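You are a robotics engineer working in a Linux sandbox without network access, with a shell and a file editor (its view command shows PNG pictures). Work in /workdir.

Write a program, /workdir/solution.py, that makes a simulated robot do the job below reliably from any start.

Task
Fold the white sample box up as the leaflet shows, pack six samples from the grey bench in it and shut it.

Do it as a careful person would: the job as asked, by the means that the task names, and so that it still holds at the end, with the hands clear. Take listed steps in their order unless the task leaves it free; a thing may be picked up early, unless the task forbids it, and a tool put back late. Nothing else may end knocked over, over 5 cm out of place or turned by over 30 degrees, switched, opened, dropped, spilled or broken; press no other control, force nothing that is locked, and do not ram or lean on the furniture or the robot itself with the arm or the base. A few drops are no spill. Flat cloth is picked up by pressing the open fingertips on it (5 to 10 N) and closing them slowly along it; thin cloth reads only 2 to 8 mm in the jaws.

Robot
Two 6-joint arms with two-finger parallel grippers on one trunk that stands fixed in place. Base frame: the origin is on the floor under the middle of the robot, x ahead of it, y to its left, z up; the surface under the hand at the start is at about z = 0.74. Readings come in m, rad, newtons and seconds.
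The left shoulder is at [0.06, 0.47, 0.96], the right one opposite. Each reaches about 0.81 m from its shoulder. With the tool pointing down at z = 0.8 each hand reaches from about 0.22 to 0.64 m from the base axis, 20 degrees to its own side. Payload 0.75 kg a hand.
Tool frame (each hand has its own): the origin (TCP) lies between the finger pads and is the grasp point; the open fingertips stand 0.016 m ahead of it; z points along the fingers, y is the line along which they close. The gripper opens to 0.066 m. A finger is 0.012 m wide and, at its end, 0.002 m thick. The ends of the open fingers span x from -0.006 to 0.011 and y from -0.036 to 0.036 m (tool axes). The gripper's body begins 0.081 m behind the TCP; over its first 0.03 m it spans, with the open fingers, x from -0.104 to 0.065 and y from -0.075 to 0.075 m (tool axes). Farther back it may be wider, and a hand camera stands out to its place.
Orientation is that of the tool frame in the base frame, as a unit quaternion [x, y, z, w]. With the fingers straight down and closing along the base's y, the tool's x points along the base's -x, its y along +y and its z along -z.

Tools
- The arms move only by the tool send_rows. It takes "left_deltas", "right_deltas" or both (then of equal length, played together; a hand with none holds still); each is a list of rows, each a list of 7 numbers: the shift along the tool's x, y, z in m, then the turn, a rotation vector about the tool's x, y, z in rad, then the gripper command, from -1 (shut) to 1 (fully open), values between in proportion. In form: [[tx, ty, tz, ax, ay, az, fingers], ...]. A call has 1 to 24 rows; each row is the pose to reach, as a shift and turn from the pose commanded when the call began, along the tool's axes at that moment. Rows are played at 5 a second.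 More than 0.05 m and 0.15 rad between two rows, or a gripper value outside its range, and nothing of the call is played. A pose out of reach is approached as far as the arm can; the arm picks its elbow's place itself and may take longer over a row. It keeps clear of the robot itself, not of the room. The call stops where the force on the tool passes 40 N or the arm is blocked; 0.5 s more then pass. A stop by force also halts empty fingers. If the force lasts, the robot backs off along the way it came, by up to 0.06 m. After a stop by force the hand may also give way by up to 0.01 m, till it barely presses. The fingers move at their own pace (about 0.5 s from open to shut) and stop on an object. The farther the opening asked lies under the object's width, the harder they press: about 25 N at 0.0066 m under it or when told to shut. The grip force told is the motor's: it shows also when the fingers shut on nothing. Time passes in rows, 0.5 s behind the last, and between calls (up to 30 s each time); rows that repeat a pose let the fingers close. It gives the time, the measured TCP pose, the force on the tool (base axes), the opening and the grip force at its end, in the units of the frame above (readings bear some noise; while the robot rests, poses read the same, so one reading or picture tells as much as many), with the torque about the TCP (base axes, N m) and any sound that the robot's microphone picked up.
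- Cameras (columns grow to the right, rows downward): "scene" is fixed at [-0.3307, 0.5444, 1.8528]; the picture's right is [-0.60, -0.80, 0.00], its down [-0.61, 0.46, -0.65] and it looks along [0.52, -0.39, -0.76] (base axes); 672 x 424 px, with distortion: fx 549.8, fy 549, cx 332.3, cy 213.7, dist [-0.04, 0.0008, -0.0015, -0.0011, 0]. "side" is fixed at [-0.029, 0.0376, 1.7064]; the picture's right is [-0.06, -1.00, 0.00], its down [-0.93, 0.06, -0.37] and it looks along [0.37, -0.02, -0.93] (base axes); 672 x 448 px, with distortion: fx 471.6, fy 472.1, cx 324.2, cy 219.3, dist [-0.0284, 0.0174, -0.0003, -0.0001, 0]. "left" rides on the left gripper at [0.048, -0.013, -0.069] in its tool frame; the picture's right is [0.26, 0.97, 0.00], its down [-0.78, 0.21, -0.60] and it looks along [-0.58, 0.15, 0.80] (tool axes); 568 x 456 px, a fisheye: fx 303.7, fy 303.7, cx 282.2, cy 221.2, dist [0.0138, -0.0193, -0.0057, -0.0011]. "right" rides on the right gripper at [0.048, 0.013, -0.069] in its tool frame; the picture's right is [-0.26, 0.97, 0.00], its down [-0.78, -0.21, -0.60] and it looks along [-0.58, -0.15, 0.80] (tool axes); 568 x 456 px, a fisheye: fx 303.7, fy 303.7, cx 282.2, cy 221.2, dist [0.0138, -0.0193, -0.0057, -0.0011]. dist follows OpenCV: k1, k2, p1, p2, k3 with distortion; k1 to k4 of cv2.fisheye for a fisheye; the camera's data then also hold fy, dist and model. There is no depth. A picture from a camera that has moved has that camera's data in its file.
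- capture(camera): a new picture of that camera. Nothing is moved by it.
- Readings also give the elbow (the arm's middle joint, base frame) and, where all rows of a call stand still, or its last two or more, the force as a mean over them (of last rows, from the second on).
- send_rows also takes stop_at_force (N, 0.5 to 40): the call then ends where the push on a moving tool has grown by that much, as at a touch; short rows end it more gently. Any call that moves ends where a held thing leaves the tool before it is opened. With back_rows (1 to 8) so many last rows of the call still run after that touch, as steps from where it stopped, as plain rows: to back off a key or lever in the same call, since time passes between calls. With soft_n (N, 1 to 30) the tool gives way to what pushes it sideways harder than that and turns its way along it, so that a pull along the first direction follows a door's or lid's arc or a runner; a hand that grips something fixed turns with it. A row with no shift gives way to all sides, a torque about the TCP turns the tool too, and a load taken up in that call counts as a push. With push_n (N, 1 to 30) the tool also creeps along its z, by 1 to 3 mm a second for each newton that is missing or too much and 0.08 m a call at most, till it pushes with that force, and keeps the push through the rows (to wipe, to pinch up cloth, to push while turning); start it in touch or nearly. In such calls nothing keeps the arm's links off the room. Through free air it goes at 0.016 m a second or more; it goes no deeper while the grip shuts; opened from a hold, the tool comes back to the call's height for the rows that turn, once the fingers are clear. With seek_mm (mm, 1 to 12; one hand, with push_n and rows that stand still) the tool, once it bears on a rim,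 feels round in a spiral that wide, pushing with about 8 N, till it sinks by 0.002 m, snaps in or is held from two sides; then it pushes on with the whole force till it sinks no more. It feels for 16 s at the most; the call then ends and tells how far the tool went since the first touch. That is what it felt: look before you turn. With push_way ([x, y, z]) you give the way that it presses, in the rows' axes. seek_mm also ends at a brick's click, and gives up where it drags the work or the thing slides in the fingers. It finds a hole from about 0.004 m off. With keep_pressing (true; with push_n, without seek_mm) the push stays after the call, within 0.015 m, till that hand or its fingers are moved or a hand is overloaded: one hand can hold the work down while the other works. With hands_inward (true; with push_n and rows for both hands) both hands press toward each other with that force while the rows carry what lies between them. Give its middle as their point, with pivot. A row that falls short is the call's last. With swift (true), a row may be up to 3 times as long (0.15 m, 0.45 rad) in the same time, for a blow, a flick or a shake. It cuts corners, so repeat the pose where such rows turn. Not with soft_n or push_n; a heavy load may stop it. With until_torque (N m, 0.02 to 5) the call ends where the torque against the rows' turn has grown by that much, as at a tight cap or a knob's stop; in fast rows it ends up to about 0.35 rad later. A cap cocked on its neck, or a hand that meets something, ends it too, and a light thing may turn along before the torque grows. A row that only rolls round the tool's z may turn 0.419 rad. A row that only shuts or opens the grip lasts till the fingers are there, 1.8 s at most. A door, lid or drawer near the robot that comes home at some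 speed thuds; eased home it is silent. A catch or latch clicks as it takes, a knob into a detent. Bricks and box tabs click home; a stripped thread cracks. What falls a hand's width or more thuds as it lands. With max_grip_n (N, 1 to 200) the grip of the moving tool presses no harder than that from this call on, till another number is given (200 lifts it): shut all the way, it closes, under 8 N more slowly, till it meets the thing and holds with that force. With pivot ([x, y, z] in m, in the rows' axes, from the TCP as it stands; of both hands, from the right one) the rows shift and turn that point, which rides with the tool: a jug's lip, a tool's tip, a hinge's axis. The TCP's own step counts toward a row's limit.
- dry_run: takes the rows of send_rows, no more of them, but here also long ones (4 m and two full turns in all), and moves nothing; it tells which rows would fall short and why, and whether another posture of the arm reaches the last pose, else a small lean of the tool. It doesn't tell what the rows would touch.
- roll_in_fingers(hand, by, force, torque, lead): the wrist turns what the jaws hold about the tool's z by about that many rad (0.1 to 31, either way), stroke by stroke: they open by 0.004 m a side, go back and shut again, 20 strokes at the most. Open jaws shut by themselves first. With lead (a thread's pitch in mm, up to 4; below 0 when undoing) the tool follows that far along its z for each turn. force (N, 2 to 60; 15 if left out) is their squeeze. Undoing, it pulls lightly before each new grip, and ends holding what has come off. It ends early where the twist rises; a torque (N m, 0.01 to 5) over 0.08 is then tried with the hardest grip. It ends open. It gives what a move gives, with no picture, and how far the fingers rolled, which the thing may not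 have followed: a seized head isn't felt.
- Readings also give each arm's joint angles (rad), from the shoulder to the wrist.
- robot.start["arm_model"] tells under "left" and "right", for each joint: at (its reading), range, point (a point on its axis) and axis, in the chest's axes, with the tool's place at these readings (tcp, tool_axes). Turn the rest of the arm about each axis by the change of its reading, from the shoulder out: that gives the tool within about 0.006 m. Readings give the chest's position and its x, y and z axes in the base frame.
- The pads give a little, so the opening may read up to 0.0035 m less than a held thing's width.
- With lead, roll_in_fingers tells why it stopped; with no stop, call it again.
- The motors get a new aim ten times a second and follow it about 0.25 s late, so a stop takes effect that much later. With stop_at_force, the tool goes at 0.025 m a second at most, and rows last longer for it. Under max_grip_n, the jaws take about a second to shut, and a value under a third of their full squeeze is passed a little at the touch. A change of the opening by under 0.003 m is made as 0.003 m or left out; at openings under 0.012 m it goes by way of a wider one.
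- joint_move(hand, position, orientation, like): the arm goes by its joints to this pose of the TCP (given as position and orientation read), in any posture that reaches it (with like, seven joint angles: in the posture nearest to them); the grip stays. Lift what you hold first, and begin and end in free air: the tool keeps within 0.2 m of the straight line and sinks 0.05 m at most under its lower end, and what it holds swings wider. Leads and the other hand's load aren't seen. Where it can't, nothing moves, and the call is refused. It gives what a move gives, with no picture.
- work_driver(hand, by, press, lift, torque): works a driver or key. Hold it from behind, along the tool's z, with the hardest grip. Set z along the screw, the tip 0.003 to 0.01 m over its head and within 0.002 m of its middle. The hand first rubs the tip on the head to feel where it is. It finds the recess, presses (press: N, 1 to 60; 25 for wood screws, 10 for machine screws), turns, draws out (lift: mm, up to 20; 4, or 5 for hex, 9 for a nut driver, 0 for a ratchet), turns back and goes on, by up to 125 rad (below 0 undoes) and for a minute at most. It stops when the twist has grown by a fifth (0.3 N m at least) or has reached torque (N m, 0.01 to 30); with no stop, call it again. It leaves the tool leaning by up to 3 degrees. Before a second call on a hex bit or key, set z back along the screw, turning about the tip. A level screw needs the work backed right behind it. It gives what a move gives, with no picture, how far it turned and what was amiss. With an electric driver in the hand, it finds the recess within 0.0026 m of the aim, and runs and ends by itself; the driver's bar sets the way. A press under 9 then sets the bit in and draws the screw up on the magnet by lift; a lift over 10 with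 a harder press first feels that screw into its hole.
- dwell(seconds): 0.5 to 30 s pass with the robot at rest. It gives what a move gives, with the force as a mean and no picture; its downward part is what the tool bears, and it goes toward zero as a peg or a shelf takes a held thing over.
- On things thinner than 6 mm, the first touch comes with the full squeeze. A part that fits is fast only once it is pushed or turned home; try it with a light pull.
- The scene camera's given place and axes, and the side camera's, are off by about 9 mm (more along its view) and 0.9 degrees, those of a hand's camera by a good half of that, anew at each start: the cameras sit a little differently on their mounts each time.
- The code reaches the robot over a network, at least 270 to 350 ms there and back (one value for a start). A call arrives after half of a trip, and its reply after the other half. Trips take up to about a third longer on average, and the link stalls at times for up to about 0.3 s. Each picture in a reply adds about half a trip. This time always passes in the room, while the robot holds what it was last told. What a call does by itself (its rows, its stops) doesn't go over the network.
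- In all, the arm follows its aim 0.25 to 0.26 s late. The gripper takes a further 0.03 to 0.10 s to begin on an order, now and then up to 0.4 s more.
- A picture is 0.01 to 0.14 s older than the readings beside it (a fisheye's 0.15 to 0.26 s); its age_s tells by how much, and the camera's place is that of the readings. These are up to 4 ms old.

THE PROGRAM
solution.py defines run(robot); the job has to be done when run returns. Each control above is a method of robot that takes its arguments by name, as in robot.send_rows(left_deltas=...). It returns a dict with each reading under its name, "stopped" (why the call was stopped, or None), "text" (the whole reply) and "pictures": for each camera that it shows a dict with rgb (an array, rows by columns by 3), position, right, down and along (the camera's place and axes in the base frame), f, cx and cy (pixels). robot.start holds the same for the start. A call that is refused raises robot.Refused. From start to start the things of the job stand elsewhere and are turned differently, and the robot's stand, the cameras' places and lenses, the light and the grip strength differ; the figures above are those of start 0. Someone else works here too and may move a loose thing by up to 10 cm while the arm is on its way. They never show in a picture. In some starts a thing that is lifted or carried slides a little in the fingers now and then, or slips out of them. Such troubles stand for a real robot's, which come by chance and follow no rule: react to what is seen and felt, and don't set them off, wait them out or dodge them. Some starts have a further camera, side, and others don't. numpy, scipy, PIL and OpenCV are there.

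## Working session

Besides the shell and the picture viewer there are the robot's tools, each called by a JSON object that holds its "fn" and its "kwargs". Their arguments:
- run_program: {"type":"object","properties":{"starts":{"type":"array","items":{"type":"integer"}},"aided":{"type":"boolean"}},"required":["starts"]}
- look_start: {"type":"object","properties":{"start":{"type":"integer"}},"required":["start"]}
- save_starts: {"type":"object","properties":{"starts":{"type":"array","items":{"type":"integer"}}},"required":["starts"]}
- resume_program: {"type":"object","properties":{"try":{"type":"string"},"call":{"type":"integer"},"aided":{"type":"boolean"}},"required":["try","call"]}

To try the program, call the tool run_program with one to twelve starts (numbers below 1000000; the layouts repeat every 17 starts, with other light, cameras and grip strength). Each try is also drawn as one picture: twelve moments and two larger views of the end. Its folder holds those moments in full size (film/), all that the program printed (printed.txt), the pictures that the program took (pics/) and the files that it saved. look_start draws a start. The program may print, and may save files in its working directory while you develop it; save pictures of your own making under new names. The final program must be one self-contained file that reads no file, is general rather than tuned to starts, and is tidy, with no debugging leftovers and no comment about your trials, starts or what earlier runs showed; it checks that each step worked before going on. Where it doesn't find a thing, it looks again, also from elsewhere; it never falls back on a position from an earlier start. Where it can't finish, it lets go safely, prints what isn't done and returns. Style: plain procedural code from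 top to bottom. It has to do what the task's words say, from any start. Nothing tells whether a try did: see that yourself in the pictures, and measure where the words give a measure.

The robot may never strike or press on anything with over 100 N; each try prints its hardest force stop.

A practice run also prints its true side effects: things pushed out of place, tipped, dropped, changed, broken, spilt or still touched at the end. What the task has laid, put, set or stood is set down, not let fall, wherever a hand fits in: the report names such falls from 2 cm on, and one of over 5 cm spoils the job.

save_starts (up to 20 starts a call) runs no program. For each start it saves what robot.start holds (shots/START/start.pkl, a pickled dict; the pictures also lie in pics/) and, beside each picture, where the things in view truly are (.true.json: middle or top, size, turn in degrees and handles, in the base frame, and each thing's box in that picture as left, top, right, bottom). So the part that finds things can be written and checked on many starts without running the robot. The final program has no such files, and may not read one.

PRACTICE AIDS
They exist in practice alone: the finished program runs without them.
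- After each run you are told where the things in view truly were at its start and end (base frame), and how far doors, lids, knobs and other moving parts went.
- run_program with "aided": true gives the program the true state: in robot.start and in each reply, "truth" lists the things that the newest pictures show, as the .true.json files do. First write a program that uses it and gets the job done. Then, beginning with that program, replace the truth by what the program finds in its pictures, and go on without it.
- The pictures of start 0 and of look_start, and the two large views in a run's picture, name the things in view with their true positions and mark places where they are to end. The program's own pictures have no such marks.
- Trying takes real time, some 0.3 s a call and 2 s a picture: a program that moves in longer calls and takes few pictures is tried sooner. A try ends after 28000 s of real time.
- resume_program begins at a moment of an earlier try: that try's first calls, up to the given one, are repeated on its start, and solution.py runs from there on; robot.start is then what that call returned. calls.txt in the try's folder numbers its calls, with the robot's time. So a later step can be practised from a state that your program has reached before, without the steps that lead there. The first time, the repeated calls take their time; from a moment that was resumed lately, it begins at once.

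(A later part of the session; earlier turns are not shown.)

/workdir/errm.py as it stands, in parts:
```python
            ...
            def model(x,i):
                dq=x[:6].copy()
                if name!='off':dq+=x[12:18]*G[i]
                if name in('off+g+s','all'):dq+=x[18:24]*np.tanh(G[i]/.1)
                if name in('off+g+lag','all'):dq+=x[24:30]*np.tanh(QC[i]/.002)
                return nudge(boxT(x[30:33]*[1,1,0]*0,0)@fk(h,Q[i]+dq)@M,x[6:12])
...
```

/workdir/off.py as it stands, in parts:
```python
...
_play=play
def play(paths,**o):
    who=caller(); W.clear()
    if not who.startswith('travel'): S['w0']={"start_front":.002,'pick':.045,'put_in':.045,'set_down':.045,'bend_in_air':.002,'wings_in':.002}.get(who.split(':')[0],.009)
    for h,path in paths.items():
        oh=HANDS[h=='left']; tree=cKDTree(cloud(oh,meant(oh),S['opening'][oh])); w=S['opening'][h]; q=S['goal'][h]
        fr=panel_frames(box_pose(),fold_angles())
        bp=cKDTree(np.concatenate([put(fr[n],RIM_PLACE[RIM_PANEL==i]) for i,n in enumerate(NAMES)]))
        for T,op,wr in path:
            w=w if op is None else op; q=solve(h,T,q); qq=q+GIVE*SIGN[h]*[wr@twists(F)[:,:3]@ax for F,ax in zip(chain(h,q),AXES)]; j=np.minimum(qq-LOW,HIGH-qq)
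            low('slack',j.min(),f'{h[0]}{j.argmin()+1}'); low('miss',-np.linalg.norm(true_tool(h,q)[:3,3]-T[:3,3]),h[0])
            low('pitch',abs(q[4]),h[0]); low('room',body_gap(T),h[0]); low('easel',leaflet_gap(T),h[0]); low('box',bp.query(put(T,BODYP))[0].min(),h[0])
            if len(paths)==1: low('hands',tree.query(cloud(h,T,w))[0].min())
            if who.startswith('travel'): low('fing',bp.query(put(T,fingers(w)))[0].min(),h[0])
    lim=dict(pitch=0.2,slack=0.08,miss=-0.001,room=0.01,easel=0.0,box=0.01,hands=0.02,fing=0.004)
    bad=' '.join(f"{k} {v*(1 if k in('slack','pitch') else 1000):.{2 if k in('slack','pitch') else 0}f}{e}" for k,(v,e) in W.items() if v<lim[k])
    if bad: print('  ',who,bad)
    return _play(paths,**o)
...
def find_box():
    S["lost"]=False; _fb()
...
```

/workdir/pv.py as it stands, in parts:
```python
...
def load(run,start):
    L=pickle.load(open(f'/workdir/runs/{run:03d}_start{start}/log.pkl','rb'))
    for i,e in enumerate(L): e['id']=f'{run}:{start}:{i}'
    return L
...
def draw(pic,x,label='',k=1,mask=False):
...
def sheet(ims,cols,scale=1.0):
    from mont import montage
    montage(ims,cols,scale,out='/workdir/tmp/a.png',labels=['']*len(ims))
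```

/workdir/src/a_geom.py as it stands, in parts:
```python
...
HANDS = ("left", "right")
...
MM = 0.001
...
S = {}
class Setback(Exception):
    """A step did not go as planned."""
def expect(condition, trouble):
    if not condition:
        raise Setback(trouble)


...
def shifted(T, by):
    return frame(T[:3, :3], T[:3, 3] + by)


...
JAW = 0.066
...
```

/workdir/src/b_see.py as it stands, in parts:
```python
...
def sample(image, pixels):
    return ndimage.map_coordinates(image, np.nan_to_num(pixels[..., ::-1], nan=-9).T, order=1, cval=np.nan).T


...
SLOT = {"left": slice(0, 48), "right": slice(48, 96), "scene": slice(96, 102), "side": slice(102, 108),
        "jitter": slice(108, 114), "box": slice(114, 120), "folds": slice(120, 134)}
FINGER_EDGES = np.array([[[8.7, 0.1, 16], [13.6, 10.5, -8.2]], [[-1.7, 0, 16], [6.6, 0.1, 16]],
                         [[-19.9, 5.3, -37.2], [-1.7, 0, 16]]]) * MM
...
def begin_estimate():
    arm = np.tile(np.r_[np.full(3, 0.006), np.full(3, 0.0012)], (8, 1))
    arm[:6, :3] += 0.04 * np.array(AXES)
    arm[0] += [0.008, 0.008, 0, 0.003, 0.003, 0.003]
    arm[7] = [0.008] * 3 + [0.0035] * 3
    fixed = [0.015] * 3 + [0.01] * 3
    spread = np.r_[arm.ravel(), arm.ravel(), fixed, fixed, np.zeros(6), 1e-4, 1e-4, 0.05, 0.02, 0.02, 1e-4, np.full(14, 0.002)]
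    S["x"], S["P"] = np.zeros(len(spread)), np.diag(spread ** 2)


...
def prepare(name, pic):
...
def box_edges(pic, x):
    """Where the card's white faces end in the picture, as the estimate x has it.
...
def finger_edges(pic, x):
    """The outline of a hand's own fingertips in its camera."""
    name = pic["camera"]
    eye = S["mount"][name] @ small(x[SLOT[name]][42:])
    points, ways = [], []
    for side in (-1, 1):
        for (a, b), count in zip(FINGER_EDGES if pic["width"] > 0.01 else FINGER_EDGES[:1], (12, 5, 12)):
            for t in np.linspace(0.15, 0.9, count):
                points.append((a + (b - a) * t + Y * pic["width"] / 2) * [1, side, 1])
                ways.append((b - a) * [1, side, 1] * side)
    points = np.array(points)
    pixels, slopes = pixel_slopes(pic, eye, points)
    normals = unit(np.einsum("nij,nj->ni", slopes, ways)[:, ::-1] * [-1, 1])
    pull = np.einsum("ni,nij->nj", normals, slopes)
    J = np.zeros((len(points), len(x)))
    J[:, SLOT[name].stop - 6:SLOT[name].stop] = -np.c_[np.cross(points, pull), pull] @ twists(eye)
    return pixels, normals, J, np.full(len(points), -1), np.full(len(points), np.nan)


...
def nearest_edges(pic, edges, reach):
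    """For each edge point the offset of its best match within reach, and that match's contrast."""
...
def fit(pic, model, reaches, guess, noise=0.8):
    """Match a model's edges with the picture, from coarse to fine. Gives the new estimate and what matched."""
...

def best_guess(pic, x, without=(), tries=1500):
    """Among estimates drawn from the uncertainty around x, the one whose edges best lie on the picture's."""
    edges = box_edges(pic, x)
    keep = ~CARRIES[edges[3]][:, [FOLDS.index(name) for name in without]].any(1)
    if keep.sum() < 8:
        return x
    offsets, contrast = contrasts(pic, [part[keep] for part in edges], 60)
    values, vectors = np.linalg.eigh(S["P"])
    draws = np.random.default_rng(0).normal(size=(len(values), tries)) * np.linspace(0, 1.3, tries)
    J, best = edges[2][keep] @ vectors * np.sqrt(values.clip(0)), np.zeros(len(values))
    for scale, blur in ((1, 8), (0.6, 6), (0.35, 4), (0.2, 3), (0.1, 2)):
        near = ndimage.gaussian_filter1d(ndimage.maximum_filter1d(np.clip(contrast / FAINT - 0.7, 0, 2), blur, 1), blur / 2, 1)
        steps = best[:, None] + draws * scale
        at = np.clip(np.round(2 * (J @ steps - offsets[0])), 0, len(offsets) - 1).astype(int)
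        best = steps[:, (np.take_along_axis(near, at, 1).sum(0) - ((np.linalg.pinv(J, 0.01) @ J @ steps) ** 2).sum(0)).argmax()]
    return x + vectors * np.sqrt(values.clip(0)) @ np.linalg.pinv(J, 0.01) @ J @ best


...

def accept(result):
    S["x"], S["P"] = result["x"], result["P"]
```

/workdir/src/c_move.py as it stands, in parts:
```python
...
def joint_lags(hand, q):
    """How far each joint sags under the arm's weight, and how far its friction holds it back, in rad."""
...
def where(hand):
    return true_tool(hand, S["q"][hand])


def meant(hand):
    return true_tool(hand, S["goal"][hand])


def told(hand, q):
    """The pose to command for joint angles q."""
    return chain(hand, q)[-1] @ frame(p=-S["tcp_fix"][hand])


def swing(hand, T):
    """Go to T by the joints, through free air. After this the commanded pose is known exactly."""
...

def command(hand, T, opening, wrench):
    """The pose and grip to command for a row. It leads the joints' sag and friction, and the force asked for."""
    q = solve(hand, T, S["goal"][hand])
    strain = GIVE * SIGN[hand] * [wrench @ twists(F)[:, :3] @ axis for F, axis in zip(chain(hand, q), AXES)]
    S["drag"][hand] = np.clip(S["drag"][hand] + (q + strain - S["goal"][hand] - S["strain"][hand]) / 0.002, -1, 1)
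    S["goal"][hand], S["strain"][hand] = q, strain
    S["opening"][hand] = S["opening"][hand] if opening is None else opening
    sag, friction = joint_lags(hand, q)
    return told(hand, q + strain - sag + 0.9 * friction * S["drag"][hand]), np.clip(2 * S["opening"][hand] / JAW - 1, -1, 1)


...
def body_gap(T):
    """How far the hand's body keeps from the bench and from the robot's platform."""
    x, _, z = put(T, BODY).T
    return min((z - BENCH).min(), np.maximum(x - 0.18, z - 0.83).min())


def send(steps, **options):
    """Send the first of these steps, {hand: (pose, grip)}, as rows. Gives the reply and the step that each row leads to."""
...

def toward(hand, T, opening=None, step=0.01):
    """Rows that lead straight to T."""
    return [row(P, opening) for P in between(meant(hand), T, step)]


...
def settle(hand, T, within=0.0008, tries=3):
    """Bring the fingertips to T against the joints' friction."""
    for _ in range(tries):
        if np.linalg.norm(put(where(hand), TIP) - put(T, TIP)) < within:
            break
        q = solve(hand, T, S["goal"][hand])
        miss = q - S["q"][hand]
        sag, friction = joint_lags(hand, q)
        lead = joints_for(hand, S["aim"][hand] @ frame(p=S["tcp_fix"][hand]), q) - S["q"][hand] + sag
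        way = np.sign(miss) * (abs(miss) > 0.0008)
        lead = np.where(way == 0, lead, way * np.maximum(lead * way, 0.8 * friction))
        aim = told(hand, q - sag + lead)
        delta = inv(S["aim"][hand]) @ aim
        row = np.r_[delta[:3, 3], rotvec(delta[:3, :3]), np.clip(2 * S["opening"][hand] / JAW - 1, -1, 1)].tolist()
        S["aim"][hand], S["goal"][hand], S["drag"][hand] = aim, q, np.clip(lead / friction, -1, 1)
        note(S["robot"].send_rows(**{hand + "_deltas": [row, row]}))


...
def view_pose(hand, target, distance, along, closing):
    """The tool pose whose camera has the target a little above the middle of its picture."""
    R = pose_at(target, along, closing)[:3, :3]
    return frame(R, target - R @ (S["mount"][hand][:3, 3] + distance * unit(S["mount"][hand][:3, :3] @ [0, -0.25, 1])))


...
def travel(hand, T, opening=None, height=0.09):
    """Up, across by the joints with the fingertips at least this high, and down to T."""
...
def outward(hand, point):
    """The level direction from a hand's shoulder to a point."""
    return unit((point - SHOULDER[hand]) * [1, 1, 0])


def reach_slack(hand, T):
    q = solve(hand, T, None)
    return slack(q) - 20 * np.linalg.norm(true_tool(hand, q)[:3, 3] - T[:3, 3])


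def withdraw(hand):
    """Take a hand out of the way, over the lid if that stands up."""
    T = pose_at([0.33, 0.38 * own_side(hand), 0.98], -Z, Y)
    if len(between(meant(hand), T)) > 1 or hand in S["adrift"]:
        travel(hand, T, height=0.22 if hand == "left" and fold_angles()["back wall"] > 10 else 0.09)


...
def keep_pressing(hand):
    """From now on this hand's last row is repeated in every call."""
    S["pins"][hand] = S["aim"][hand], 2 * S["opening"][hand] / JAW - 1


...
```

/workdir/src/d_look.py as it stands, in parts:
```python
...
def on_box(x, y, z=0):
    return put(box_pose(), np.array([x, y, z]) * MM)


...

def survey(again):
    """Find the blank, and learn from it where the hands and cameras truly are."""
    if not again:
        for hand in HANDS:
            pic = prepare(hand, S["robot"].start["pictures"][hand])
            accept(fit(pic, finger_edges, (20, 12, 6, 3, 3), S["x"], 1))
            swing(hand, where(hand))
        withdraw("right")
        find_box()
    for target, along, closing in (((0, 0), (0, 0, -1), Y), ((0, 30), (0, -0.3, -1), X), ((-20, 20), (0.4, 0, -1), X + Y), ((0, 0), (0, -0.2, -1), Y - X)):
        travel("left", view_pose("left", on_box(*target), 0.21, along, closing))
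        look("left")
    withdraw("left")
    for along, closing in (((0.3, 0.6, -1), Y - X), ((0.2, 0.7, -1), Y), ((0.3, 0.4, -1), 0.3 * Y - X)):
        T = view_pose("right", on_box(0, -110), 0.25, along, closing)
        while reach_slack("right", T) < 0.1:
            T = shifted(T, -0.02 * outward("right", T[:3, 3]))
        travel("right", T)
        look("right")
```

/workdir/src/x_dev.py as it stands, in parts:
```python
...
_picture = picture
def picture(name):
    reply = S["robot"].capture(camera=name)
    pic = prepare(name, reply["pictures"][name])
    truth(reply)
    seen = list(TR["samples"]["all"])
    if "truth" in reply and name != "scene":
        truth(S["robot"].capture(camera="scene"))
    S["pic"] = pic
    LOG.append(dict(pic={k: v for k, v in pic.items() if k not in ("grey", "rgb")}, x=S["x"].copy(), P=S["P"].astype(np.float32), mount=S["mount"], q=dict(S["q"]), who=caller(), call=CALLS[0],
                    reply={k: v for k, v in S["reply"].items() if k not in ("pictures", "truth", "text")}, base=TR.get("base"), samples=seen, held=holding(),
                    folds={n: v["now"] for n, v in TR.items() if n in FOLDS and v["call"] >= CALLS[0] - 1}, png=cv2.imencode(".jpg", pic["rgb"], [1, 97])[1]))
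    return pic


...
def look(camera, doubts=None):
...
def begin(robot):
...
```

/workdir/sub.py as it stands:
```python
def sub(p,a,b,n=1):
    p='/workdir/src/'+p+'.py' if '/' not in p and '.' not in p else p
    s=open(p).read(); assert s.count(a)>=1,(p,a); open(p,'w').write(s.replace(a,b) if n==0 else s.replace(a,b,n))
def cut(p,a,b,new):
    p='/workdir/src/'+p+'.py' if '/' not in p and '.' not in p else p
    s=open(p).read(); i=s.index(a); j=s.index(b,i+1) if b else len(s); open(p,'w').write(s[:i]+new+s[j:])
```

```bash
cd /workdir; ls shots | tr '\n' ' '; cat > tmp/m.py <<'E'
exec(open('/workdir/pv.py').read())
class R: pass
ims=[]
for n in sorted(map(int,__import__('os').listdir('/workdir/shots'))):
    r=R(); r.start=pickle.load(open(f'/workdir/shots/{n}/start.pkl','rb')); begin(r); s=f'{n:3}'
    for h in HANDS:
        pic=prepare(h,r.start['pictures'][h]); res=fit(pic,finger_edges,(20,12,6,3,3),S['x'],1); accept(res)
        e=S['x'][SLOT[h]][42:]; sd=np.sqrt(np.diag(S['P']))[SLOT[h]][42:]
        s+=f" | {h[0]} f{pic['f']:.0f} {res['good'].sum()}/{len(res['good'])} rot {np.degrees(e[:3])} mm {e[3:]*1000}"
        if str(n) in sys.argv[1:]:
            im=draw(pic,None,f'{n} {h}'); ed=finger_edges(pic,S['x'])
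            for p,g in zip(ed[0],res['good']): cv2.circle(im,tuple(np.round(p*16).astype(int)),20,(0,255,0) if g else (0,0,255),-1,cv2.LINE_AA,4)
            ims.append(im[60:400,100:500])
    print(s)
print(np.degrees(sd[:3]),sd[3:]*1000)
sheet(ims,2,1.5)
E
python3 tmp/m.py 15 10
```

```text
0 1 10 11 12 13 14 15 16 2 3 4 5 6 7 8 9   0 | l f304 57/58 rot [-0.2  0.1 -0.2] mm [-2.4 -2.3 -0.8] | r f304 57/58 rot [-0.3 -0.  -0. ] mm [ 0.8 -5.3  0.1]
  1 | l f304 51/58 rot [ 0.1  0.2 -0.1] mm [ 1.  -1.1  1.3] | r f304 58/58 rot [-0.2 -0.1 -0.3] mm [-1.9  1.3 -3.4]
  2 | l f304 55/58 rot [ 0.1  0.1 -0.9] mm [-1.4 -1.3 -4.9] | r f304 57/58 rot [-0.2 -0.2  0.2] mm [ 7.9  4.6 -1. ]
  3 | l f304 56/58 rot [-0.1  0.2 -0.4] mm [ 2.6 -4.8  4.7] | r f304 39/58 rot [-0.2  0.6 -0.8] mm [6. 2. 0.]
  4 | l f304 58/58 rot [-0.2  0.1 -0.6] mm [-4.5  0.5  1.5] | r f304 58/58 rot [-0.1  0.1  0.2] mm [ 0.3 -2.2 -1.1]
  5 | l f304 50/58 rot [-0.2 -0.5  0.6] mm [-2.8  0.1  4.7] | r f304 56/58 rot [-0.1 -0.1 -0.1] mm [-0.7 -6.1 -2.5]
  6 | l f304 58/58 rot [-0.3  0.4  0.1] mm [ 3.7  5.8 -3.2] | r f304 55/58 rot [-0.3 -0.   0.4] mm [2.8 0.5 1.4]
  7 | l f304 54/58 rot [-0.1  0.  -0.8] mm [-0.3  4.4 -3.9] | r f304 54/58 rot [-0.1 -0.2 -0. ] mm [-1.3 -1.5 -2.3]
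  8 | l f304 58/58 rot [-0.4  0.2  0.3] mm [-1.7  5.9 -6.1] | r f304 53/58 rot [-0.4 -0.   0.6] mm [ 6.  -3.9  4.7]
  9 | l f304 57/58 rot [-0.1  0.5 -0.1] mm [ 7.1 -2.4 -0.6] | r f304 58/58 rot [-0.1  0.1  0.4] mm [ 2.   2.3 -0.1]
 10 | l f304 58/58 rot [-0.2  0.4 -0.5] mm [ 3.4 -0.9  1. ] | r f304 55/58 rot [-0.2 -0.1  0.1] mm [-2.5  0.3 -1.5]
 11 | l f304 57/58 rot [-0.4  0.2 -0.2] mm [ 0.6  1.9 -3.5] | r f304 58/58 rot [ 0.1 -0.  -0.1] mm [ 4.  -3.4 -2.9]
 12 | l f304 41/58 rot [ 0.1 -0.   0.4] mm [-5.2  1.6  1.5] | r f304 55/58 rot [-0.4 -0.1  0.6] mm [ 0.5 -1.7 -1.6]
 13 | l f304 57/58 rot [-0.4  0.4 -0.7] mm [3.6 2.3 4.2] | r f304 58/58 rot [-0.2 -0.1  0.5] mm [ 1.6 -1.3  8. ]
 14 | l f304 58/58 rot [-0.1  0.3 -0.7] mm [-1.4 -1.4  1.4] | r f304 58/58 rot [-0.4  0.1  0.1] mm [5.6 1.6 1.1]
 15 | l f304 54/58 rot [-0.1  0.3 -0.8] mm [-2.2  3.2  2.7] | r f304 39/58 rot [ 0.2 -0.4  1.3] mm [ 2.3 -2.1 -5.9]
 16 | l f304 58/58 rot [-0.1  0.4 -0.1] mm [ 2.1 -1.7  2.6] | r f304 56/58 rot [-0.4 -0.1 -0. ] mm [ 4.5  1.  -2.3]
[0.3 0.3 0.1] [0.5 0.5 0.3]
```

View /workdir/tmp/a.png

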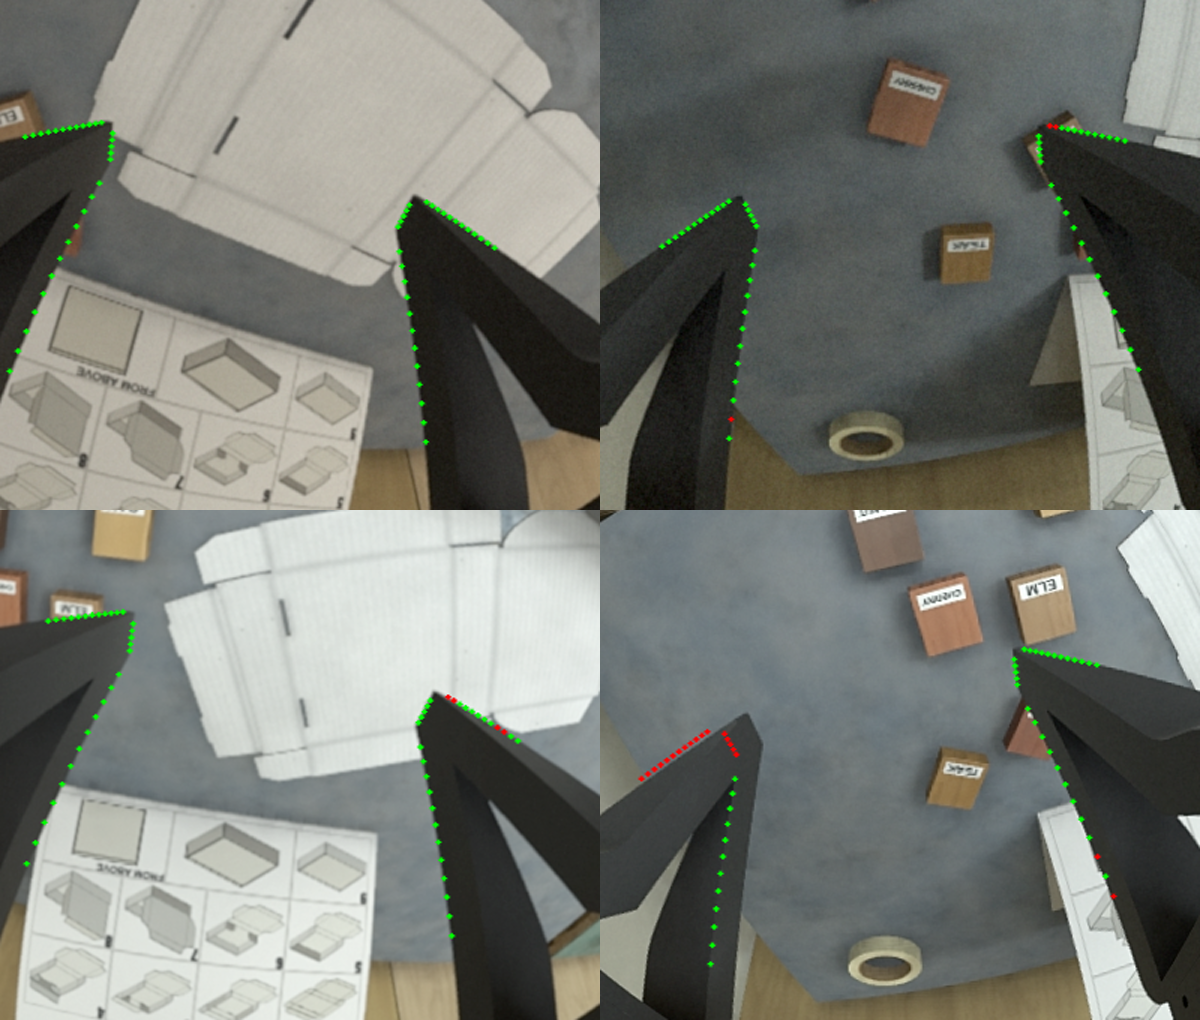

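```bash
cd /workdir; python3 - <<'E'
from sub import *
sub('b_see','''def best_guess(pic, x, without=(), tries=1500):
    """Among estimates drawn from the uncertainty around x, the one whose edges best lie on the picture's."""
    edges = box_edges(pic, x)''','''def best_guess(pic, x, without=(), model=box_edges, tries=1500):
    """Among estimates drawn from the uncertainty around x, the one whose edges best lie on the picture's."""
    edges = model(pic, x)''')
sub('b_see','''def accept(result):''','''def match_fingers(pic):
    """Learn from a hand's own fingertips how its camera sits. False if they don't show well enough."""
    guesses = S["x"], best_guess(pic, S["x"], model=finger_edges)
    result = max((fit(pic, finger_edges, (12, 6, 3, 3), x, 1) for x in guesses), key=lambda result: result["good"].sum())
    if result["good"].mean() > 0.8:
        accept(result)
    return result["good"].mean() > 0.8


def accept(result):''')
cut('d_look','def survey(again):',None,'''def survey(again):
    """Find the blank, and learn from it and from the fingertips where the hands and cameras truly are."""
    def view(hand, T):
        travel(hand, T, JAW)
        pic = look(hand)
        S["calibrated"][hand] = S["calibrated"][hand] or match_fingers(pic)

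    if not again:
        S["calibrated"] = {hand: match_fingers(prepare(hand, S["robot"].start["pictures"][hand])) for hand in HANDS}
        for hand in HANDS:
            swing(hand, where(hand))
        withdraw("right")
        find_box()
    for target, along, closing in (((0, 0), (0, 0, -1), Y), ((0, 30), (0, -0.3, -1), X), ((-20, 20), (0.4, 0, -1), X + Y), ((0, 0), (0, -0.2, -1), Y - X)):
        view("left", view_pose("left", on_box(*target), 0.21, along, closing))
    withdraw("left")
    for along, closing in (((0.3, 0.6, -1), Y - X), ((0.2, 0.7, -1), Y), ((0.3, 0.4, -1), 0.3 * Y - X)):
        T = view_pose("right", on_box(0, -110), 0.25, along, closing)
        while reach_slack("right", T) < 0.1:
            T = shifted(T, -0.02 * outward("right", T[:3, 3]))
        view("right", T)
    expect(all(S["calibrated"].values()), "a hand's camera does not show its fingertips well")
''')
cut('c_move','def play(paths','def toward','''def follow(steps, **options):
    """Send these steps while a hand that pins keeps pressing. A stop is a setback, unless only a held thing slipped out."""
    moving, steps = set(steps[0]), [dict(S["pins"], **step) for step in steps]
    while steps:
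        reply, leads = send(steps, **options)
        done = leads[-1] + 1
        if reply["stopped"] or any("out of reach" in key for key in reply):
            for hand in HANDS if reply["stopped"] else moving:
                S["aim"][hand] = told(hand, S["q"][hand] - joint_lags(hand, S["q"][hand])[0])
                S["adrift"].add(hand)
            if "left the tool" not in str(reply["stopped"]):
                for hand in set(HANDS) - set(S["pins"]) | moving:
                    S["goal"][hand], S["strain"][hand] = S["q"][hand], np.zeros(6)
                raise Setback(reply["stopped"] or "a pose was out of reach")
            done = leads[max(0, int(re.search(r"row (\\d+)", reply["text"]).group(1)) - 2)]
        steps = steps[done:]


def play(paths, **options):
    """Play rows, {hand: [row, ...]}."""
    expect(all(body_gap(T) > min(0.004, body_gap(meant(hand)) - 0.002) for hand in paths for T, _, _ in paths[hand]), "a hand would come too low")
    follow([{hand: command(hand, *path[min(k, len(path) - 1)]) for hand, path in paths.items()}
            for k in range(max(len(path) for path in paths.values()))], **options)


''')
cut('c_move','        aim = told(hand, q - sag + lead)','def picture','''        S["goal"][hand], S["drag"][hand] = q, np.clip(lead / friction, -1, 1)
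        follow([{hand: (told(hand, q - sag + lead), grip_of(hand))}] * 2)


''')
sub('c_move','''def command(hand, T''','''def grip_of(hand):
    return np.clip(2 * S["opening"][hand] / JAW - 1, -1, 1)


def command(hand, T''')
sub('c_move','S["drag"][hand]), np.clip(2 * S["opening"][hand] / JAW - 1, -1, 1)','S["drag"][hand]), grip_of(hand)')
sub('c_move','S["aim"][hand], 2 * S["opening"][hand] / JAW - 1','S["aim"][hand], grip_of(hand)')
sub('tmp/m.py',"res=fit(pic,finger_edges,(20,12,6,3,3),S['x'],1); accept(res)","ok=match_fingers(pic); res=fit(pic,finger_edges,(3,),S['x'],1)")
E
python3 tmp/m.py 15 3 12 | cut -c1-150
```

```text
  0 | l f304 57/58 rot [-0.2  0.1 -0.2] mm [-2.4 -2.3 -0.8] | r f304 57/58 rot [-0.3 -0.  -0. ] mm [ 0.8 -5.3  0.1]
  1 | l f304 51/58 rot [ 0.1  0.2 -0.1] mm [ 1.  -1.1  1.3] | r f304 58/58 rot [-0.2 -0.1 -0.3] mm [-1.9  1.3 -3.4]
  2 | l f304 55/58 rot [ 0.1  0.1 -0.9] mm [-1.4 -1.3 -4.9] | r f304 57/58 rot [-0.2 -0.2  0.2] mm [ 7.9  4.6 -1. ]
  3 | l f304 56/58 rot [-0.1  0.2 -0.4] mm [ 2.6 -4.8  4.7] | r f304 58/58 rot [-0.1  0.4  0.1] mm [ 8.8  3.8 -6.3]
  4 | l f304 58/58 rot [-0.2  0.1 -0.6] mm [-4.5  0.5  1.5] | r f304 58/58 rot [-0.1  0.1  0.2] mm [ 0.3 -2.2 -1.1]
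  5 | l f304 57/58 rot [-0.3  0.1 -0.4] mm [-6.2  1.5 -1.5] | r f304 56/58 rot [-0.1 -0.1 -0.1] mm [-0.7 -6.1 -2.5]
  6 | l f304 58/58 rot [-0.3  0.4  0.1] mm [ 3.7  5.8 -3.2] | r f304 55/58 rot [-0.3 -0.   0.4] mm [2.8 0.5 1.4]
  7 | l f304 51/58 rot [-0.  -0.4  0.2] mm [2.9 2.6 3.8] | r f304 54/58 rot [-0.1 -0.2 -0. ] mm [-1.3 -1.5 -2.3]
  8 | l f304 58/58 rot [-0.4  0.2  0.3] mm [-1.7  5.9 -6.1] | r f304 54/58 rot [-0.4 -0.   0.6] mm [ 6.  -3.9  4.7]
  9 | l f304 57/58 rot [-0.1  0.5 -0.1] mm [ 7.1 -2.4 -0.6] | r f304 58/58 rot [-0.1  0.1  0.4] mm [ 2.   2.3 -0.1]
 10 | l f304 58/58 rot [-0.2  0.4 -0.5] mm [ 3.4 -0.9  1. ] | r f304 55/58 rot [-0.2 -0.1  0.1] mm [-2.5  0.3 -1.5]
 11 | l f304 57/58 rot [-0.4  0.2 -0.2] mm [ 0.6  1.9 -3.5] | r f304 58/58 rot [ 0.1 -0.  -0.1] mm [ 4.  -3.4 -2.9]
 12 | l f304 57/58 rot [-0.1  0.  -0.1] mm [-6.3 -0.1  5.5] | r f304 56/58 rot [-0.4 -0.1  0.6] mm [ 0.5 -1.7 -1.6]
 13 | l f304 57/58 rot [-0.4  0.4 -0.7] mm [3.6 2.3 4.2] | r f304 58/58 rot [-0.2 -0.1  0.5] mm [ 1.6 -1.3  8. ]
 14 | l f304 58/58 rot [-0.1  0.3 -0.7] mm [-1.4 -1.4  1.4] | r f304 58/58 rot [-0.4  0.1  0.1] mm [5.6 1.6 1.1]
 15 | l f304 55/58 rot [-0.1  0.3 -0.8] mm [-2.2  3.1  2.7] | r f304 4/58 rot [0. 0. 0.] mm [0. 0. 0.]
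 16 | l f304 58/58 rot [-0.1  0.4 -0.1] mm [ 2.1 -1.8  2.6] | r f304 56/58 rot [-0.4 -0.1 -0. ] mm [ 4.5  1.  -2.3]
[0.3 0.3 0.1] [0.5 0.5 0.3]
```

{"fn": "save_starts", "kwargs": {"starts": [17,18,19,20,21,22,23,24,25,26,27,28,29,30,31,32,33,34,35,36]}}

```text
shots/17: start.pkl, pics/000_scene.true.json, pics/000_right.true.json, pics/000_left.true.json, pics/000_side.true.json
shots/18: start.pkl, pics/000_scene.true.json, pics/000_right.true.json, pics/000_left.true.json, pics/000_side.true.json
shots/19: start.pkl, pics/000_scene.true.json, pics/000_right.true.json, pics/000_left.true.json, pics/000_side.true.json
shots/20: start.pkl, pics/000_scene.true.json, pics/000_right.true.json, pics/000_left.true.json, pics/000_side.true.json
shots/21: start.pkl, pics/000_scene.true.json, pics/000_right.true.json, pics/000_left.true.json, pics/000_side.true.json
shots/22: start.pkl, pics/000_scene.true.json, pics/000_right.true.json, pics/000_left.true.json, pics/000_side.true.json
shots/23: start.pkl, pics/000_scene.true.json, pics/000_right.true.json, pics/000_left.true.json, pics/000_side.true.json
shots/24: start.pkl, pics/000_scene.true.json, pics/000_right.true.json, pics/000_left.true.json, pics/000_side.true.json
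shots/25: start.pkl, pics/000_scene.true.json, pics/000_right.true.json, pics/000_left.true.json, pics/000_side.true.json
shots/26: start.pkl, pics/000_scene.true.json, pics/000_right.true.json, pics/000_left.true.json, pics/000_side.true.json
shots/27: start.pkl, pics/000_scene.true.json, pics/000_right.true.json, pics/000_left.true.json, pics/000_side.true.json
shots/28: start.pkl, pics/000_scene.true.json, pics/000_right.true.json, pics/000_left.true.json, pics/000_side.true.json
shots/29: start.pkl, pics/000_scene.true.json, pics/000_right.true.json, pics/000_left.true.json, pics/000_side.true.json
shots/30: start.pkl, pics/000_scene.true.json, pics/000_right.true.json, pics/000_left.true.json, pics/000_side.true.json
shots/31: start.pkl, pics/000_scene.true.json, pics/000_right.true.json, pics/000_left.true.json, pics/000_side.true.json
shots/32: start.pkl, pics/000_scene.true.json, pics/000_right.true.json, pics/000_left.true.json, pics/000_side.true.json
shots/33: start.pkl, pics/000_scene.true.json, pics/000_right.true.json, pics/000_left.true.json, pics/000_side.true.json
shots/34: start.pkl, pics/000_scene.true.json, pics/000_right.true.json, pics/000_left.true.json, pics/000_side.true.json
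shots/35: start.pkl, pics/000_scene.true.json, pics/000_right.true.json, pics/000_left.true.json, pics/000_side.true.json
shots/36: start.pkl, pics/000_scene.true.json, pics/000_right.true.json, pics/000_left.true.json, pics/000_side.true.json
```

```bash
cd /workdir; cat > tmp/m2.py <<'E'
exec(open('/workdir/pv.py').read())
class R: pass
cv2.setNumThreads(1)
ims=[]
for n in sorted(map(int,__import__('os').listdir('/workdir/shots'))):
    r=R(); r.start=pickle.load(open(f'/workdir/shots/{n}/start.pkl','rb')); s=f'{n:3}'; show=False
    for h in HANDS:
        begin(r); pic=prepare(h,r.start['pictures'][h]); out=[]
        rng=np.random.default_rng(0)
        for k in range(40):
            x=S['x'].copy(); x[SLOT[h].stop-3:SLOT[h].stop]=rng.normal(size=3)*0.005*(k>0)
            res=fit(pic,finger_edges,(12,6,3,3),x,1); c=nearest_edges(pic,finger_edges(pic,res['x']),2)[1]
            out.append(((c*res['good']).sum(),res['good'].sum(),res['x'][SLOT[h]][45:]*1000,res))
        out.sort(key=lambda o:-o[0]); b=out[0]
        same=[o for o in out if np.linalg.norm(o[2]-b[2])<1.5]; other=[o for o in out if np.linalg.norm(o[2]-b[2])>3]
        s+=f" | {h[0]} {b[0]:.0f} {b[1]} {b[2]} x{len(same)} next {other[0][0]:.0f} {other[0][1]}" if other else f" | {h[0]} {b[0]:.0f} {b[1]} only"
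        if f'{n}{h[0]}' in sys.argv[1:]:
          for o in (b,other[0]):
            im=draw(pic,None,''); ed=finger_edges(pic,o[3]['x'])
            for p,g in zip(ed[0],o[3]['good']): cv2.circle(im,tuple(np.round(p*16).astype(int)),14,(0,255,0) if g else (0,0,255),-1,cv2.LINE_AA,4)
            ims.append(im[90:400,100:500])
    print(s)
sheet(ims,2,1.3)
E
timeout 560 python3 tmp/m2.py 7l 15r 5l | cut -c1-150
```

```text
  0 | l 31 57 [-2.3 -2.3 -0.8] x11 next 29 51 | r 29 57 [ 0.8 -5.3  0.1] x9 next 21 39
  1 | l 33 52 [ 1.1 -1.   1.2] x10 next 32 53 | r 32 58 [-1.8  1.3 -3.4] x15 next 24 50
  2 | l 44 55 [-1.4 -1.3 -4.9] x5 next 36 52 | r 20 57 [ 7.9  4.6 -1. ] x5 next 16 48
  3 | l 33 56 [ 2.6 -4.9  4.8] x11 next 24 48 | r 20 46 [ 6.3  2.2 -1. ] x5 next 16 27
  4 | l 47 58 [-4.5  0.5  1.5] x19 next 37 50 | r 40 58 [ 0.2 -2.2 -1.1] x16 next 31 40
  5 | l 44 57 [-6.2  1.5 -1.5] x7 next 36 50 | r 28 56 [-0.7 -6.1 -2.5] x5 next 14 33
  6 | l 41 58 [ 3.7  5.8 -3.2] x8 next 30 49 | r 27 55 [2.8 0.5 1.4] x10 next 19 41
  7 | l 33 54 [-0.3  4.4 -3.9] x2 next 29 50 | r 24 54 [-1.3 -1.5 -2.3] x10 next 19 48
  8 | l 41 58 [-1.7  5.9 -6.1] x1 next 31 53 | r 29 53 [ 6.  -3.9  4.7] x8 next 18 28
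  9 | l 40 57 [ 7.1 -2.4 -0.6] x9 next 33 41 | r 23 58 [ 2.   2.3 -0.1] x11 next 18 43
 10 | l 45 58 [ 3.4 -0.9  1. ] x8 next 36 43 | r 33 55 [-2.5  0.3 -1.5] x11 next 25 40
 11 | l 36 57 [ 0.6  1.9 -3.5] x11 next 33 44 | r 27 58 [ 4.  -3.4 -2.9] x5 next 21 38
 12 | l 53 57 [-6.3 -0.1  5.5] x14 next 33 41 | r 28 55 [ 0.5 -1.7 -1.6] x10 next 17 39
 13 | l 46 57 [3.6 2.3 4.2] x7 next 34 47 | r 26 58 [ 1.6 -1.3  8. ] x7 next 19 40
 14 | l 31 58 [-1.4 -1.5  1.4] x14 next 21 44 | r 31 58 [5.6 1.5 1.1] x9 next 17 30
 15 | l 34 54 [-2.2  3.1  2.7] x9 next 29 49 | r 21 46 [-4.5 -0.9 -9.8] x7 next 20 32
 16 | l 42 58 [ 2.2 -1.7  2.6] x10 next 33 42 | r 26 56 [ 4.5  1.1 -2.3] x8 next 18 44
 17 | l 39 56 [-1.9  2.6 -4.5] x1 next 34 52 | r 25 58 [  5.5   3.5 -12.4] x2 next 18 46
 18 | l 37 58 [-0.3 -7.9  0.2] x5 next 25 43 | r 29 56 [3.4 0.9 5.4] x9 next 13 17
 19 | l 38 57 [ 0.3 -2.6  2.2] x11 next 26 44 | r 28 58 [-0.7 -0.9 10.4] x7 next 21 42
 20 | l 42 58 [-1.   6.1 -8.7] x2 next 31 53 | r 29 58 [ 1.3 -1.2  8.8] x6 next 22 40
 21 | l 39 58 [-4.5  3.2  1.4] x11 next 32 49 | r 22 57 [ -1.3   1.6 -12.4] x2 next 18 45
 22 | l 49 58 [-6.   2.2  4.5] x13 next 35 49 | r 32 58 [-0.6  2.6 -4.3] x9 next 26 51
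 23 | l 52 58 [1.3 3.8 5.8] x7 next 40 41 | r 28 58 [2.6 2.1 5.6] x5 next 16 42
 24 | l 34 53 [ 4.4 -0.6  2.7] x9 next 24 33 | r 30 57 [ 0.8  1.5 -7.9] x6 next 20 43
 25 | l 35 56 [-1.3  3.  -0.6] x11 next 25 51 | r 29 57 [3.7 4.3 2.7] x4 next 22 41
 26 | l 44 54 [ 1.9 -2.6 -1.3] x10 next 37 49 | r 29 57 [ 3.2 -1.2  1.5] x11 next 21 44
 27 | l 38 58 [4.  3.6 2.8] x7 next 24 28 | r 35 58 [-1.4  2.7  3.4] x7 next 25 35
 28 | l 51 58 [-3.7  3.3 -5.2] x10 next 41 52 | r 26 55 [-0.9  1.  -6.2] x8 next 19 43
 29 | l 51 58 [-2.1  1.5  9.6] x9 next 33 42 | r 28 57 [ 4.7 -2.5  4. ] x16 next 15 33
 30 | l 47 57 [ 0.3 -1.7  0.9] x12 next 37 53 | r 30 56 [ -1.4   0.8 -10.7] x3 next 20 38
 31 | l 36 58 [ 4.3 -1.  -0.9] x11 next 30 52 | r 33 58 [ 1.3  2.4 15.3] x2 next 23 38
 32 | l 33 56 [ -1.7   0.3 -12.6] x3 next 27 52 | r 33 58 [ 1.8  3.  -5.5] x5 next 21 38
 33 | l 50 58 [-2.5  6.8 -2. ] x5 next 37 51 | r 27 55 [ 1.1  0.4 -1.1] x9 next 20 45
 34 | l 40 56 [ 0.5 -1.5  1.7] x12 next 29 49 | r 35 58 [-2.  -0.1  9.7] x4 next 26 40
 35 | l 46 57 [-0.8  0.2 10.6] x2 next 35 41 | r 34 57 [-2.8 -2.3  6.1] x11 next 18 43
 36 | l 51 58 [-3.7 -3.  -9.6] x2 next 42 52 | r 26 47 [ 2.7 -1.3  1.3] x10 next 24 36
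```

View /workdir/tmp/a.png

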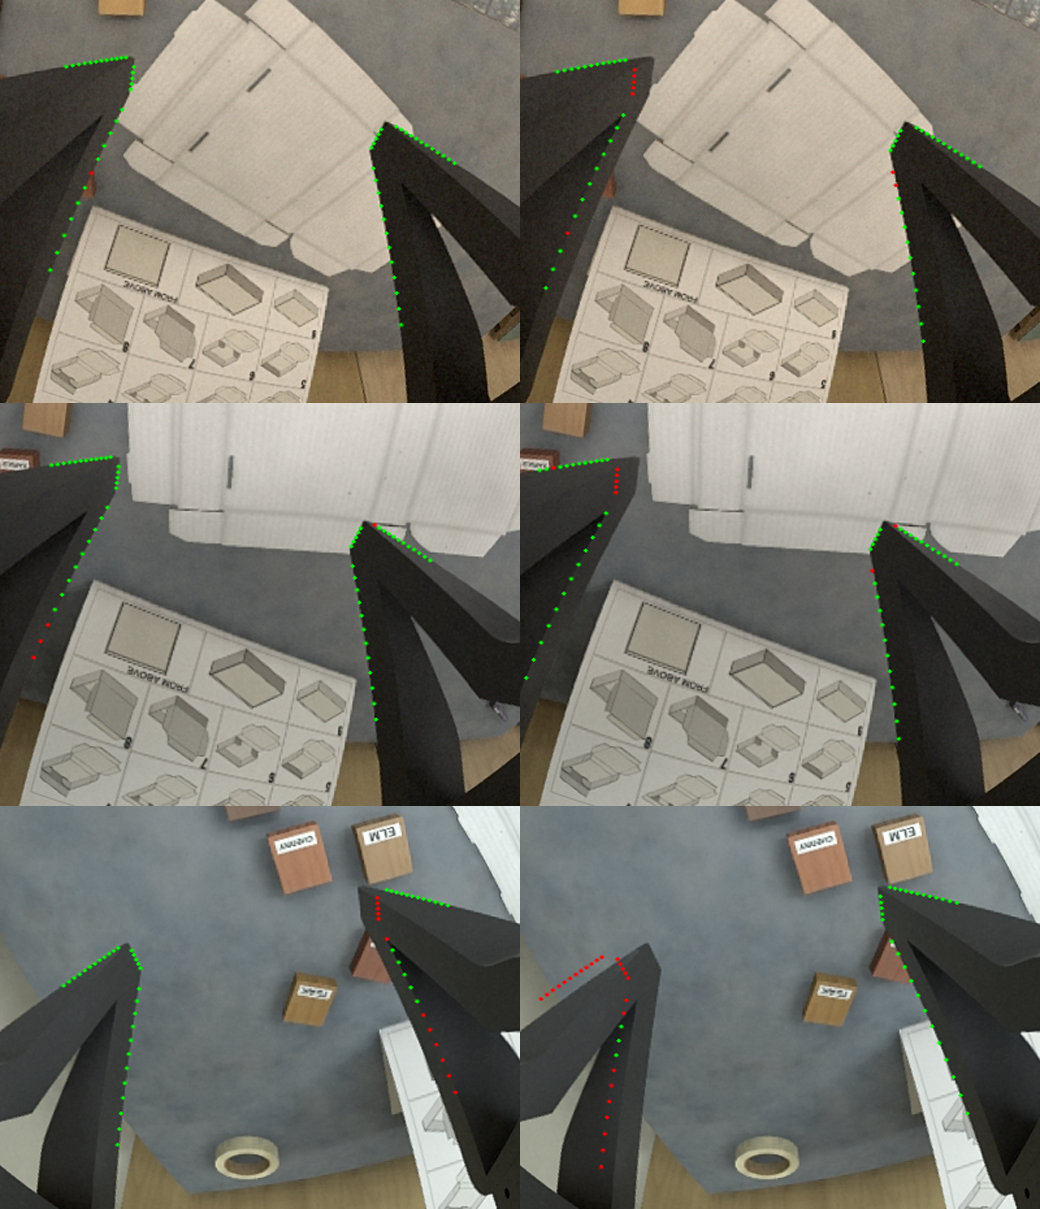

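```bash
cd /workdir; python3 - <<'E'
from sub import *
sub('b_see','def best_guess(pic, x, without=(), model=box_edges, tries=1500):','def best_guess(pic, x, without=(), tries=1500):')
sub('b_see','''on the picture's."""
    edges = model(pic, x)''','''on the picture's."""
    edges = box_edges(pic, x)''')
sub('b_see','arm[7] = [0.008] * 3 + [0.0035] * 3','arm[7] = [0.008] * 3 + [0.004, 0.004, 0.008]')
sub('b_see','''        for (a, b), count in zip(FINGER_EDGES if pic["width"] > 0.01 else FINGER_EDGES[:1], (12, 5, 12)):
            for t in np.linspace(0.15, 0.9, count):''','''        for a, b in FINGER_EDGES:
            for t in np.linspace(0.15, 0.9, 10):''')
sub('b_see','''"""The outline of a hand's own fingertips in its camera."""''','''"""The outline of a hand's own open fingers in its camera."""''')
cut('b_see','def match_fingers','def accept','''def match_fingers(pic):
    """Learn from a hand's own dark fingers how its camera sits. False if they don't show well enough."""
    def darkening(x, reach):
        pixels, normals = finger_edges(pic, x)[:2]
        return np.nansum(np.clip(sample(pic["shade"], pixels - reach * normals) - sample(pic["shade"], pixels + reach * normals), -0.5, 0.5))

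    stop, shifts = SLOT[pic["camera"]].stop, np.mgrid[-15:16:3, -15:16:3, -28:29:4].reshape(3, -1).T * MM
    guesses = np.tile(S["x"], (len(shifts), 1))
    guesses[:, stop - 3:stop] = shifts
    guesses = sorted(guesses, key=lambda x: darkening(x, 6))[-12:]
    result = max((fit(pic, finger_edges, (8, 5, 3, 3), x, 1) for x in guesses), key=lambda result: darkening(result["x"], 2))
    if result["good"].mean() > 0.85:
        accept(result)
    return result["good"].mean() > 0.85


''')
E
sed -i "s/f{pic\['f'\]:.0f} /{ok} /; s/rot {np.degrees(e\[:3\])} //" tmp/m.py; sed -i '1a cv2.setNumThreads(1)' tmp/m.py; time timeout 560 python3 tmp/m.py 15 36 3 | cut -c1-110
```

```text
  0 | l True 59/60 mm [-2.4 -2.4 -0.7] | r True 59/60 mm [ 0.8 -5.4  0.4]
  1 | l True 58/60 mm [ 1.  -1.7  2.2] | r True 60/60 mm [-1.8  1.2 -3.3]
  2 | l True 57/60 mm [-1.1 -1.7 -4.9] | r True 59/60 mm [ 7.9  4.6 -0.9]
  3 | l True 59/60 mm [ 2.7 -5.   5. ] | r True 60/60 mm [ 8.8  3.8 -6.3]
  4 | l True 60/60 mm [-4.6  0.4  1.6] | r True 60/60 mm [ 0.3 -2.2 -1. ]
  5 | l True 59/60 mm [-6.3  1.4 -1.3] | r True 57/60 mm [-0.9 -6.1 -2.3]
  6 | l True 60/60 mm [ 3.7  5.8 -3.2] | r True 57/60 mm [2.8 0.5 1.6]
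  7 | l True 56/60 mm [-0.3  4.4 -3.8] | r True 56/60 mm [-1.3 -1.5 -2.3]
  8 | l True 60/60 mm [-1.6  5.9 -6. ] | r True 54/60 mm [ 6.1 -4.   5.2]
  9 | l True 59/60 mm [ 7.2 -2.4 -0.5] | r True 59/60 mm [ 2.   2.3 -0.1]
 10 | l True 60/60 mm [ 3.5 -0.9  1.1] | r True 56/60 mm [-2.5  0.3 -1.3]
 11 | l True 60/60 mm [ 0.6  1.9 -3.4] | r True 60/60 mm [ 4.1 -3.5 -2.7]
 12 | l True 60/60 mm [-6.3 -0.1  5.6] | r True 56/60 mm [ 0.5 -1.7 -1.3]
 13 | l True 59/60 mm [3.8 2.3 4.3] | r True 60/60 mm [ 1.7 -1.4  8.2]
 14 | l True 60/60 mm [-1.4 -1.5  1.5] | r True 60/60 mm [5.8 1.6 1.3]
 15 | l True 58/60 mm [-2.2  3.1  2.8] | r True 58/60 mm [ -1.5   0.7 -17.4]
 16 | l True 60/60 mm [ 2.1 -1.8  2.8] | r True 58/60 mm [ 4.6  1.1 -2.1]
 17 | l True 59/60 mm [-1.9  2.5 -4.5] | r True 60/60 mm [  5.3   3.5 -12.5]
 18 | l True 60/60 mm [-0.2 -8.1  0.6] | r True 58/60 mm [3.5 0.8 5.5]
 19 | l True 58/60 mm [ 0.4 -2.6  2.5] | r True 60/60 mm [-0.8 -1.  10.5]
 20 | l True 60/60 mm [-0.9  6.2 -8.7] | r False 4/60 mm [0. 0. 0.]
 21 | l True 59/60 mm [-4.5  3.2  1.5] | r True 59/60 mm [ -1.4   1.6 -12.4]
 22 | l True 60/60 mm [-5.9  2.2  4.6] | r True 60/60 mm [-0.6  2.7 -4.3]
 23 | l True 60/60 mm [1.3 3.8 5.9] | r True 60/60 mm [2.6 2.2 5.6]
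 24 | l True 57/60 mm [ 4.4 -0.7  2.8] | r True 60/60 mm [ 0.9  1.5 -7.8]
 25 | l True 56/60 mm [-1.2  3.  -0.3] | r True 59/60 mm [3.8 4.3 2.7]
 26 | l True 60/60 mm [ 1.8 -2.8 -1.2] | r True 59/60 mm [ 3.2 -1.3  1.7]
 27 | l True 60/60 mm [4.  3.6 2.9] | r True 60/60 mm [-1.3  2.7  3.5]
 28 | l True 59/60 mm [-3.6  3.3 -5.1] | r True 56/60 mm [-0.8  0.9 -6.1]
 29 | l True 60/60 mm [-2.1  1.6  9.7] | r True 58/60 mm [ 4.6 -2.5  4.3]
 30 | l True 58/60 mm [ 0.6 -1.8  1.2] | r True 59/60 mm [ -1.3   0.8 -10.6]
 31 | l True 59/60 mm [ 4.5 -1.  -0.7] | r True 59/60 mm [ 1.3  2.3 15.4]
 32 | l True 57/60 mm [ -1.6   0.3 -12.5] | r True 60/60 mm [ 1.7  3.  -5.4]
 33 | l True 60/60 mm [-2.4  6.9 -2. ] | r True 55/60 mm [ 1.2  0.3 -1. ]
 34 | l True 58/60 mm [ 0.5 -1.6  1.9] | r True 60/60 mm [-1.9 -0.1  9.9]
 35 | l False 5/60 mm [0. 0. 0.] | r True 60/60 mm [-2.9 -2.4  6.4]
 36 | l True 60/60 mm [-3.7 -3.  -9.5] | r False 13/60 mm [0. 0. 0.]
[0.5 0.5 0.5] [4. 4. 8.]
real	2m22.418s
user	2m38.903s
sys	0m0.228s
```

```bash
cd /workdir; cat > tmp/m3.py <<'E'
exec(open('/workdir/pv.py').read())
cv2.setNumThreads(1)
class R: pass
for a in sys.argv[1:]:
    n,h=int(a[:-1]),{'l':'left','r':'right'}[a[-1]]
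    r=R(); r.start=pickle.load(open(f'/workdir/shots/{n}/start.pkl','rb')); begin(r); pic=prepare(h,r.start['pictures'][h])
    def darkening(x, reach):
        pixels, normals = finger_edges(pic, x)[:2]
        return np.nansum(np.clip(sample(pic["shade"], pixels - reach * normals) - sample(pic["shade"], pixels + reach * normals), -0.5, 0.5))
    stop, shifts = SLOT[pic["camera"]].stop, np.mgrid[-15:16:3, -15:16:3, -28:29:4].reshape(3, -1).T * MM
    G = np.tile(S["x"], (len(shifts), 1)); G[:, stop - 3:stop] = shifts
    G=sorted(G,key=lambda x:-darkening(x,6))[:40]
    print(a)
    for k,x in enumerate(G):
        res=fit(pic,finger_edges,(8,5,3,3),x,1)
        if k<3 or res['good'].sum()>52: print('  ',k,x[stop-3:stop]*1000,round(darkening(x,6),1),'->',res['x'][stop-3:stop]*1000,res['good'].sum(),round(darkening(res['x'],2),1))
E
python3 tmp/m3.py 20r 35l 36r | cut -c1-120 | awk '/^[0-9]/{c=0} c++<7'
```

```text
20r
   0 [3. 0. 8.] 29.9 -> [ 1.4 -1.3  8.9] 60 29.7
   1 [0. 0. 8.] 25.8 -> [ 1.4 -1.3  8.9] 60 29.7
   2 [ 3. -3. 12.] 23.0 -> [ 1.4 -1.3  8.9] 60 29.7
   3 [ 3. -3.  8.] 21.0 -> [ 1.4 -1.3  8.9] 60 29.7
   4 [ 0. -3. 12.] 20.3 -> [ 1.4 -1.3  8.9] 60 29.7
   5 [0. 0. 4.] 20.2 -> [ 1.4 -1.3  8.9] 60 29.7
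35l
   0 [ 0.  0. 12.] 29.8 -> [-0.7  0.2 10.8] 56 29.8
   1 [0. 0. 8.] 29.0 -> [-0.7  0.2 10.8] 56 29.8
   2 [0. 3. 8.] 27.9 -> [-0.7  0.2 10.8] 56 29.8
   6 [ 0.  0. 16.] 19.7 -> [-0.7  0.2 10.8] 56 29.8
   10 [-3.  3.  4.] 19.2 -> [-0.7  0.2 10.8] 56 29.8
   16 [0. 3. 4.] 18.1 -> [-0.7  0.2 10.8] 56 29.8
36r
   0 [ 12.   0. -24.] 18.2 -> [ 11.8   1.1 -24.9] 23 11.0
   1 [ 12.   3. -28.] 18.1 -> [ 11.8   1.1 -24.7] 23 11.0
   2 [ 12.   0. -28.] 18.1 -> [ 11.8   1.1 -24.8] 23 11.0
```

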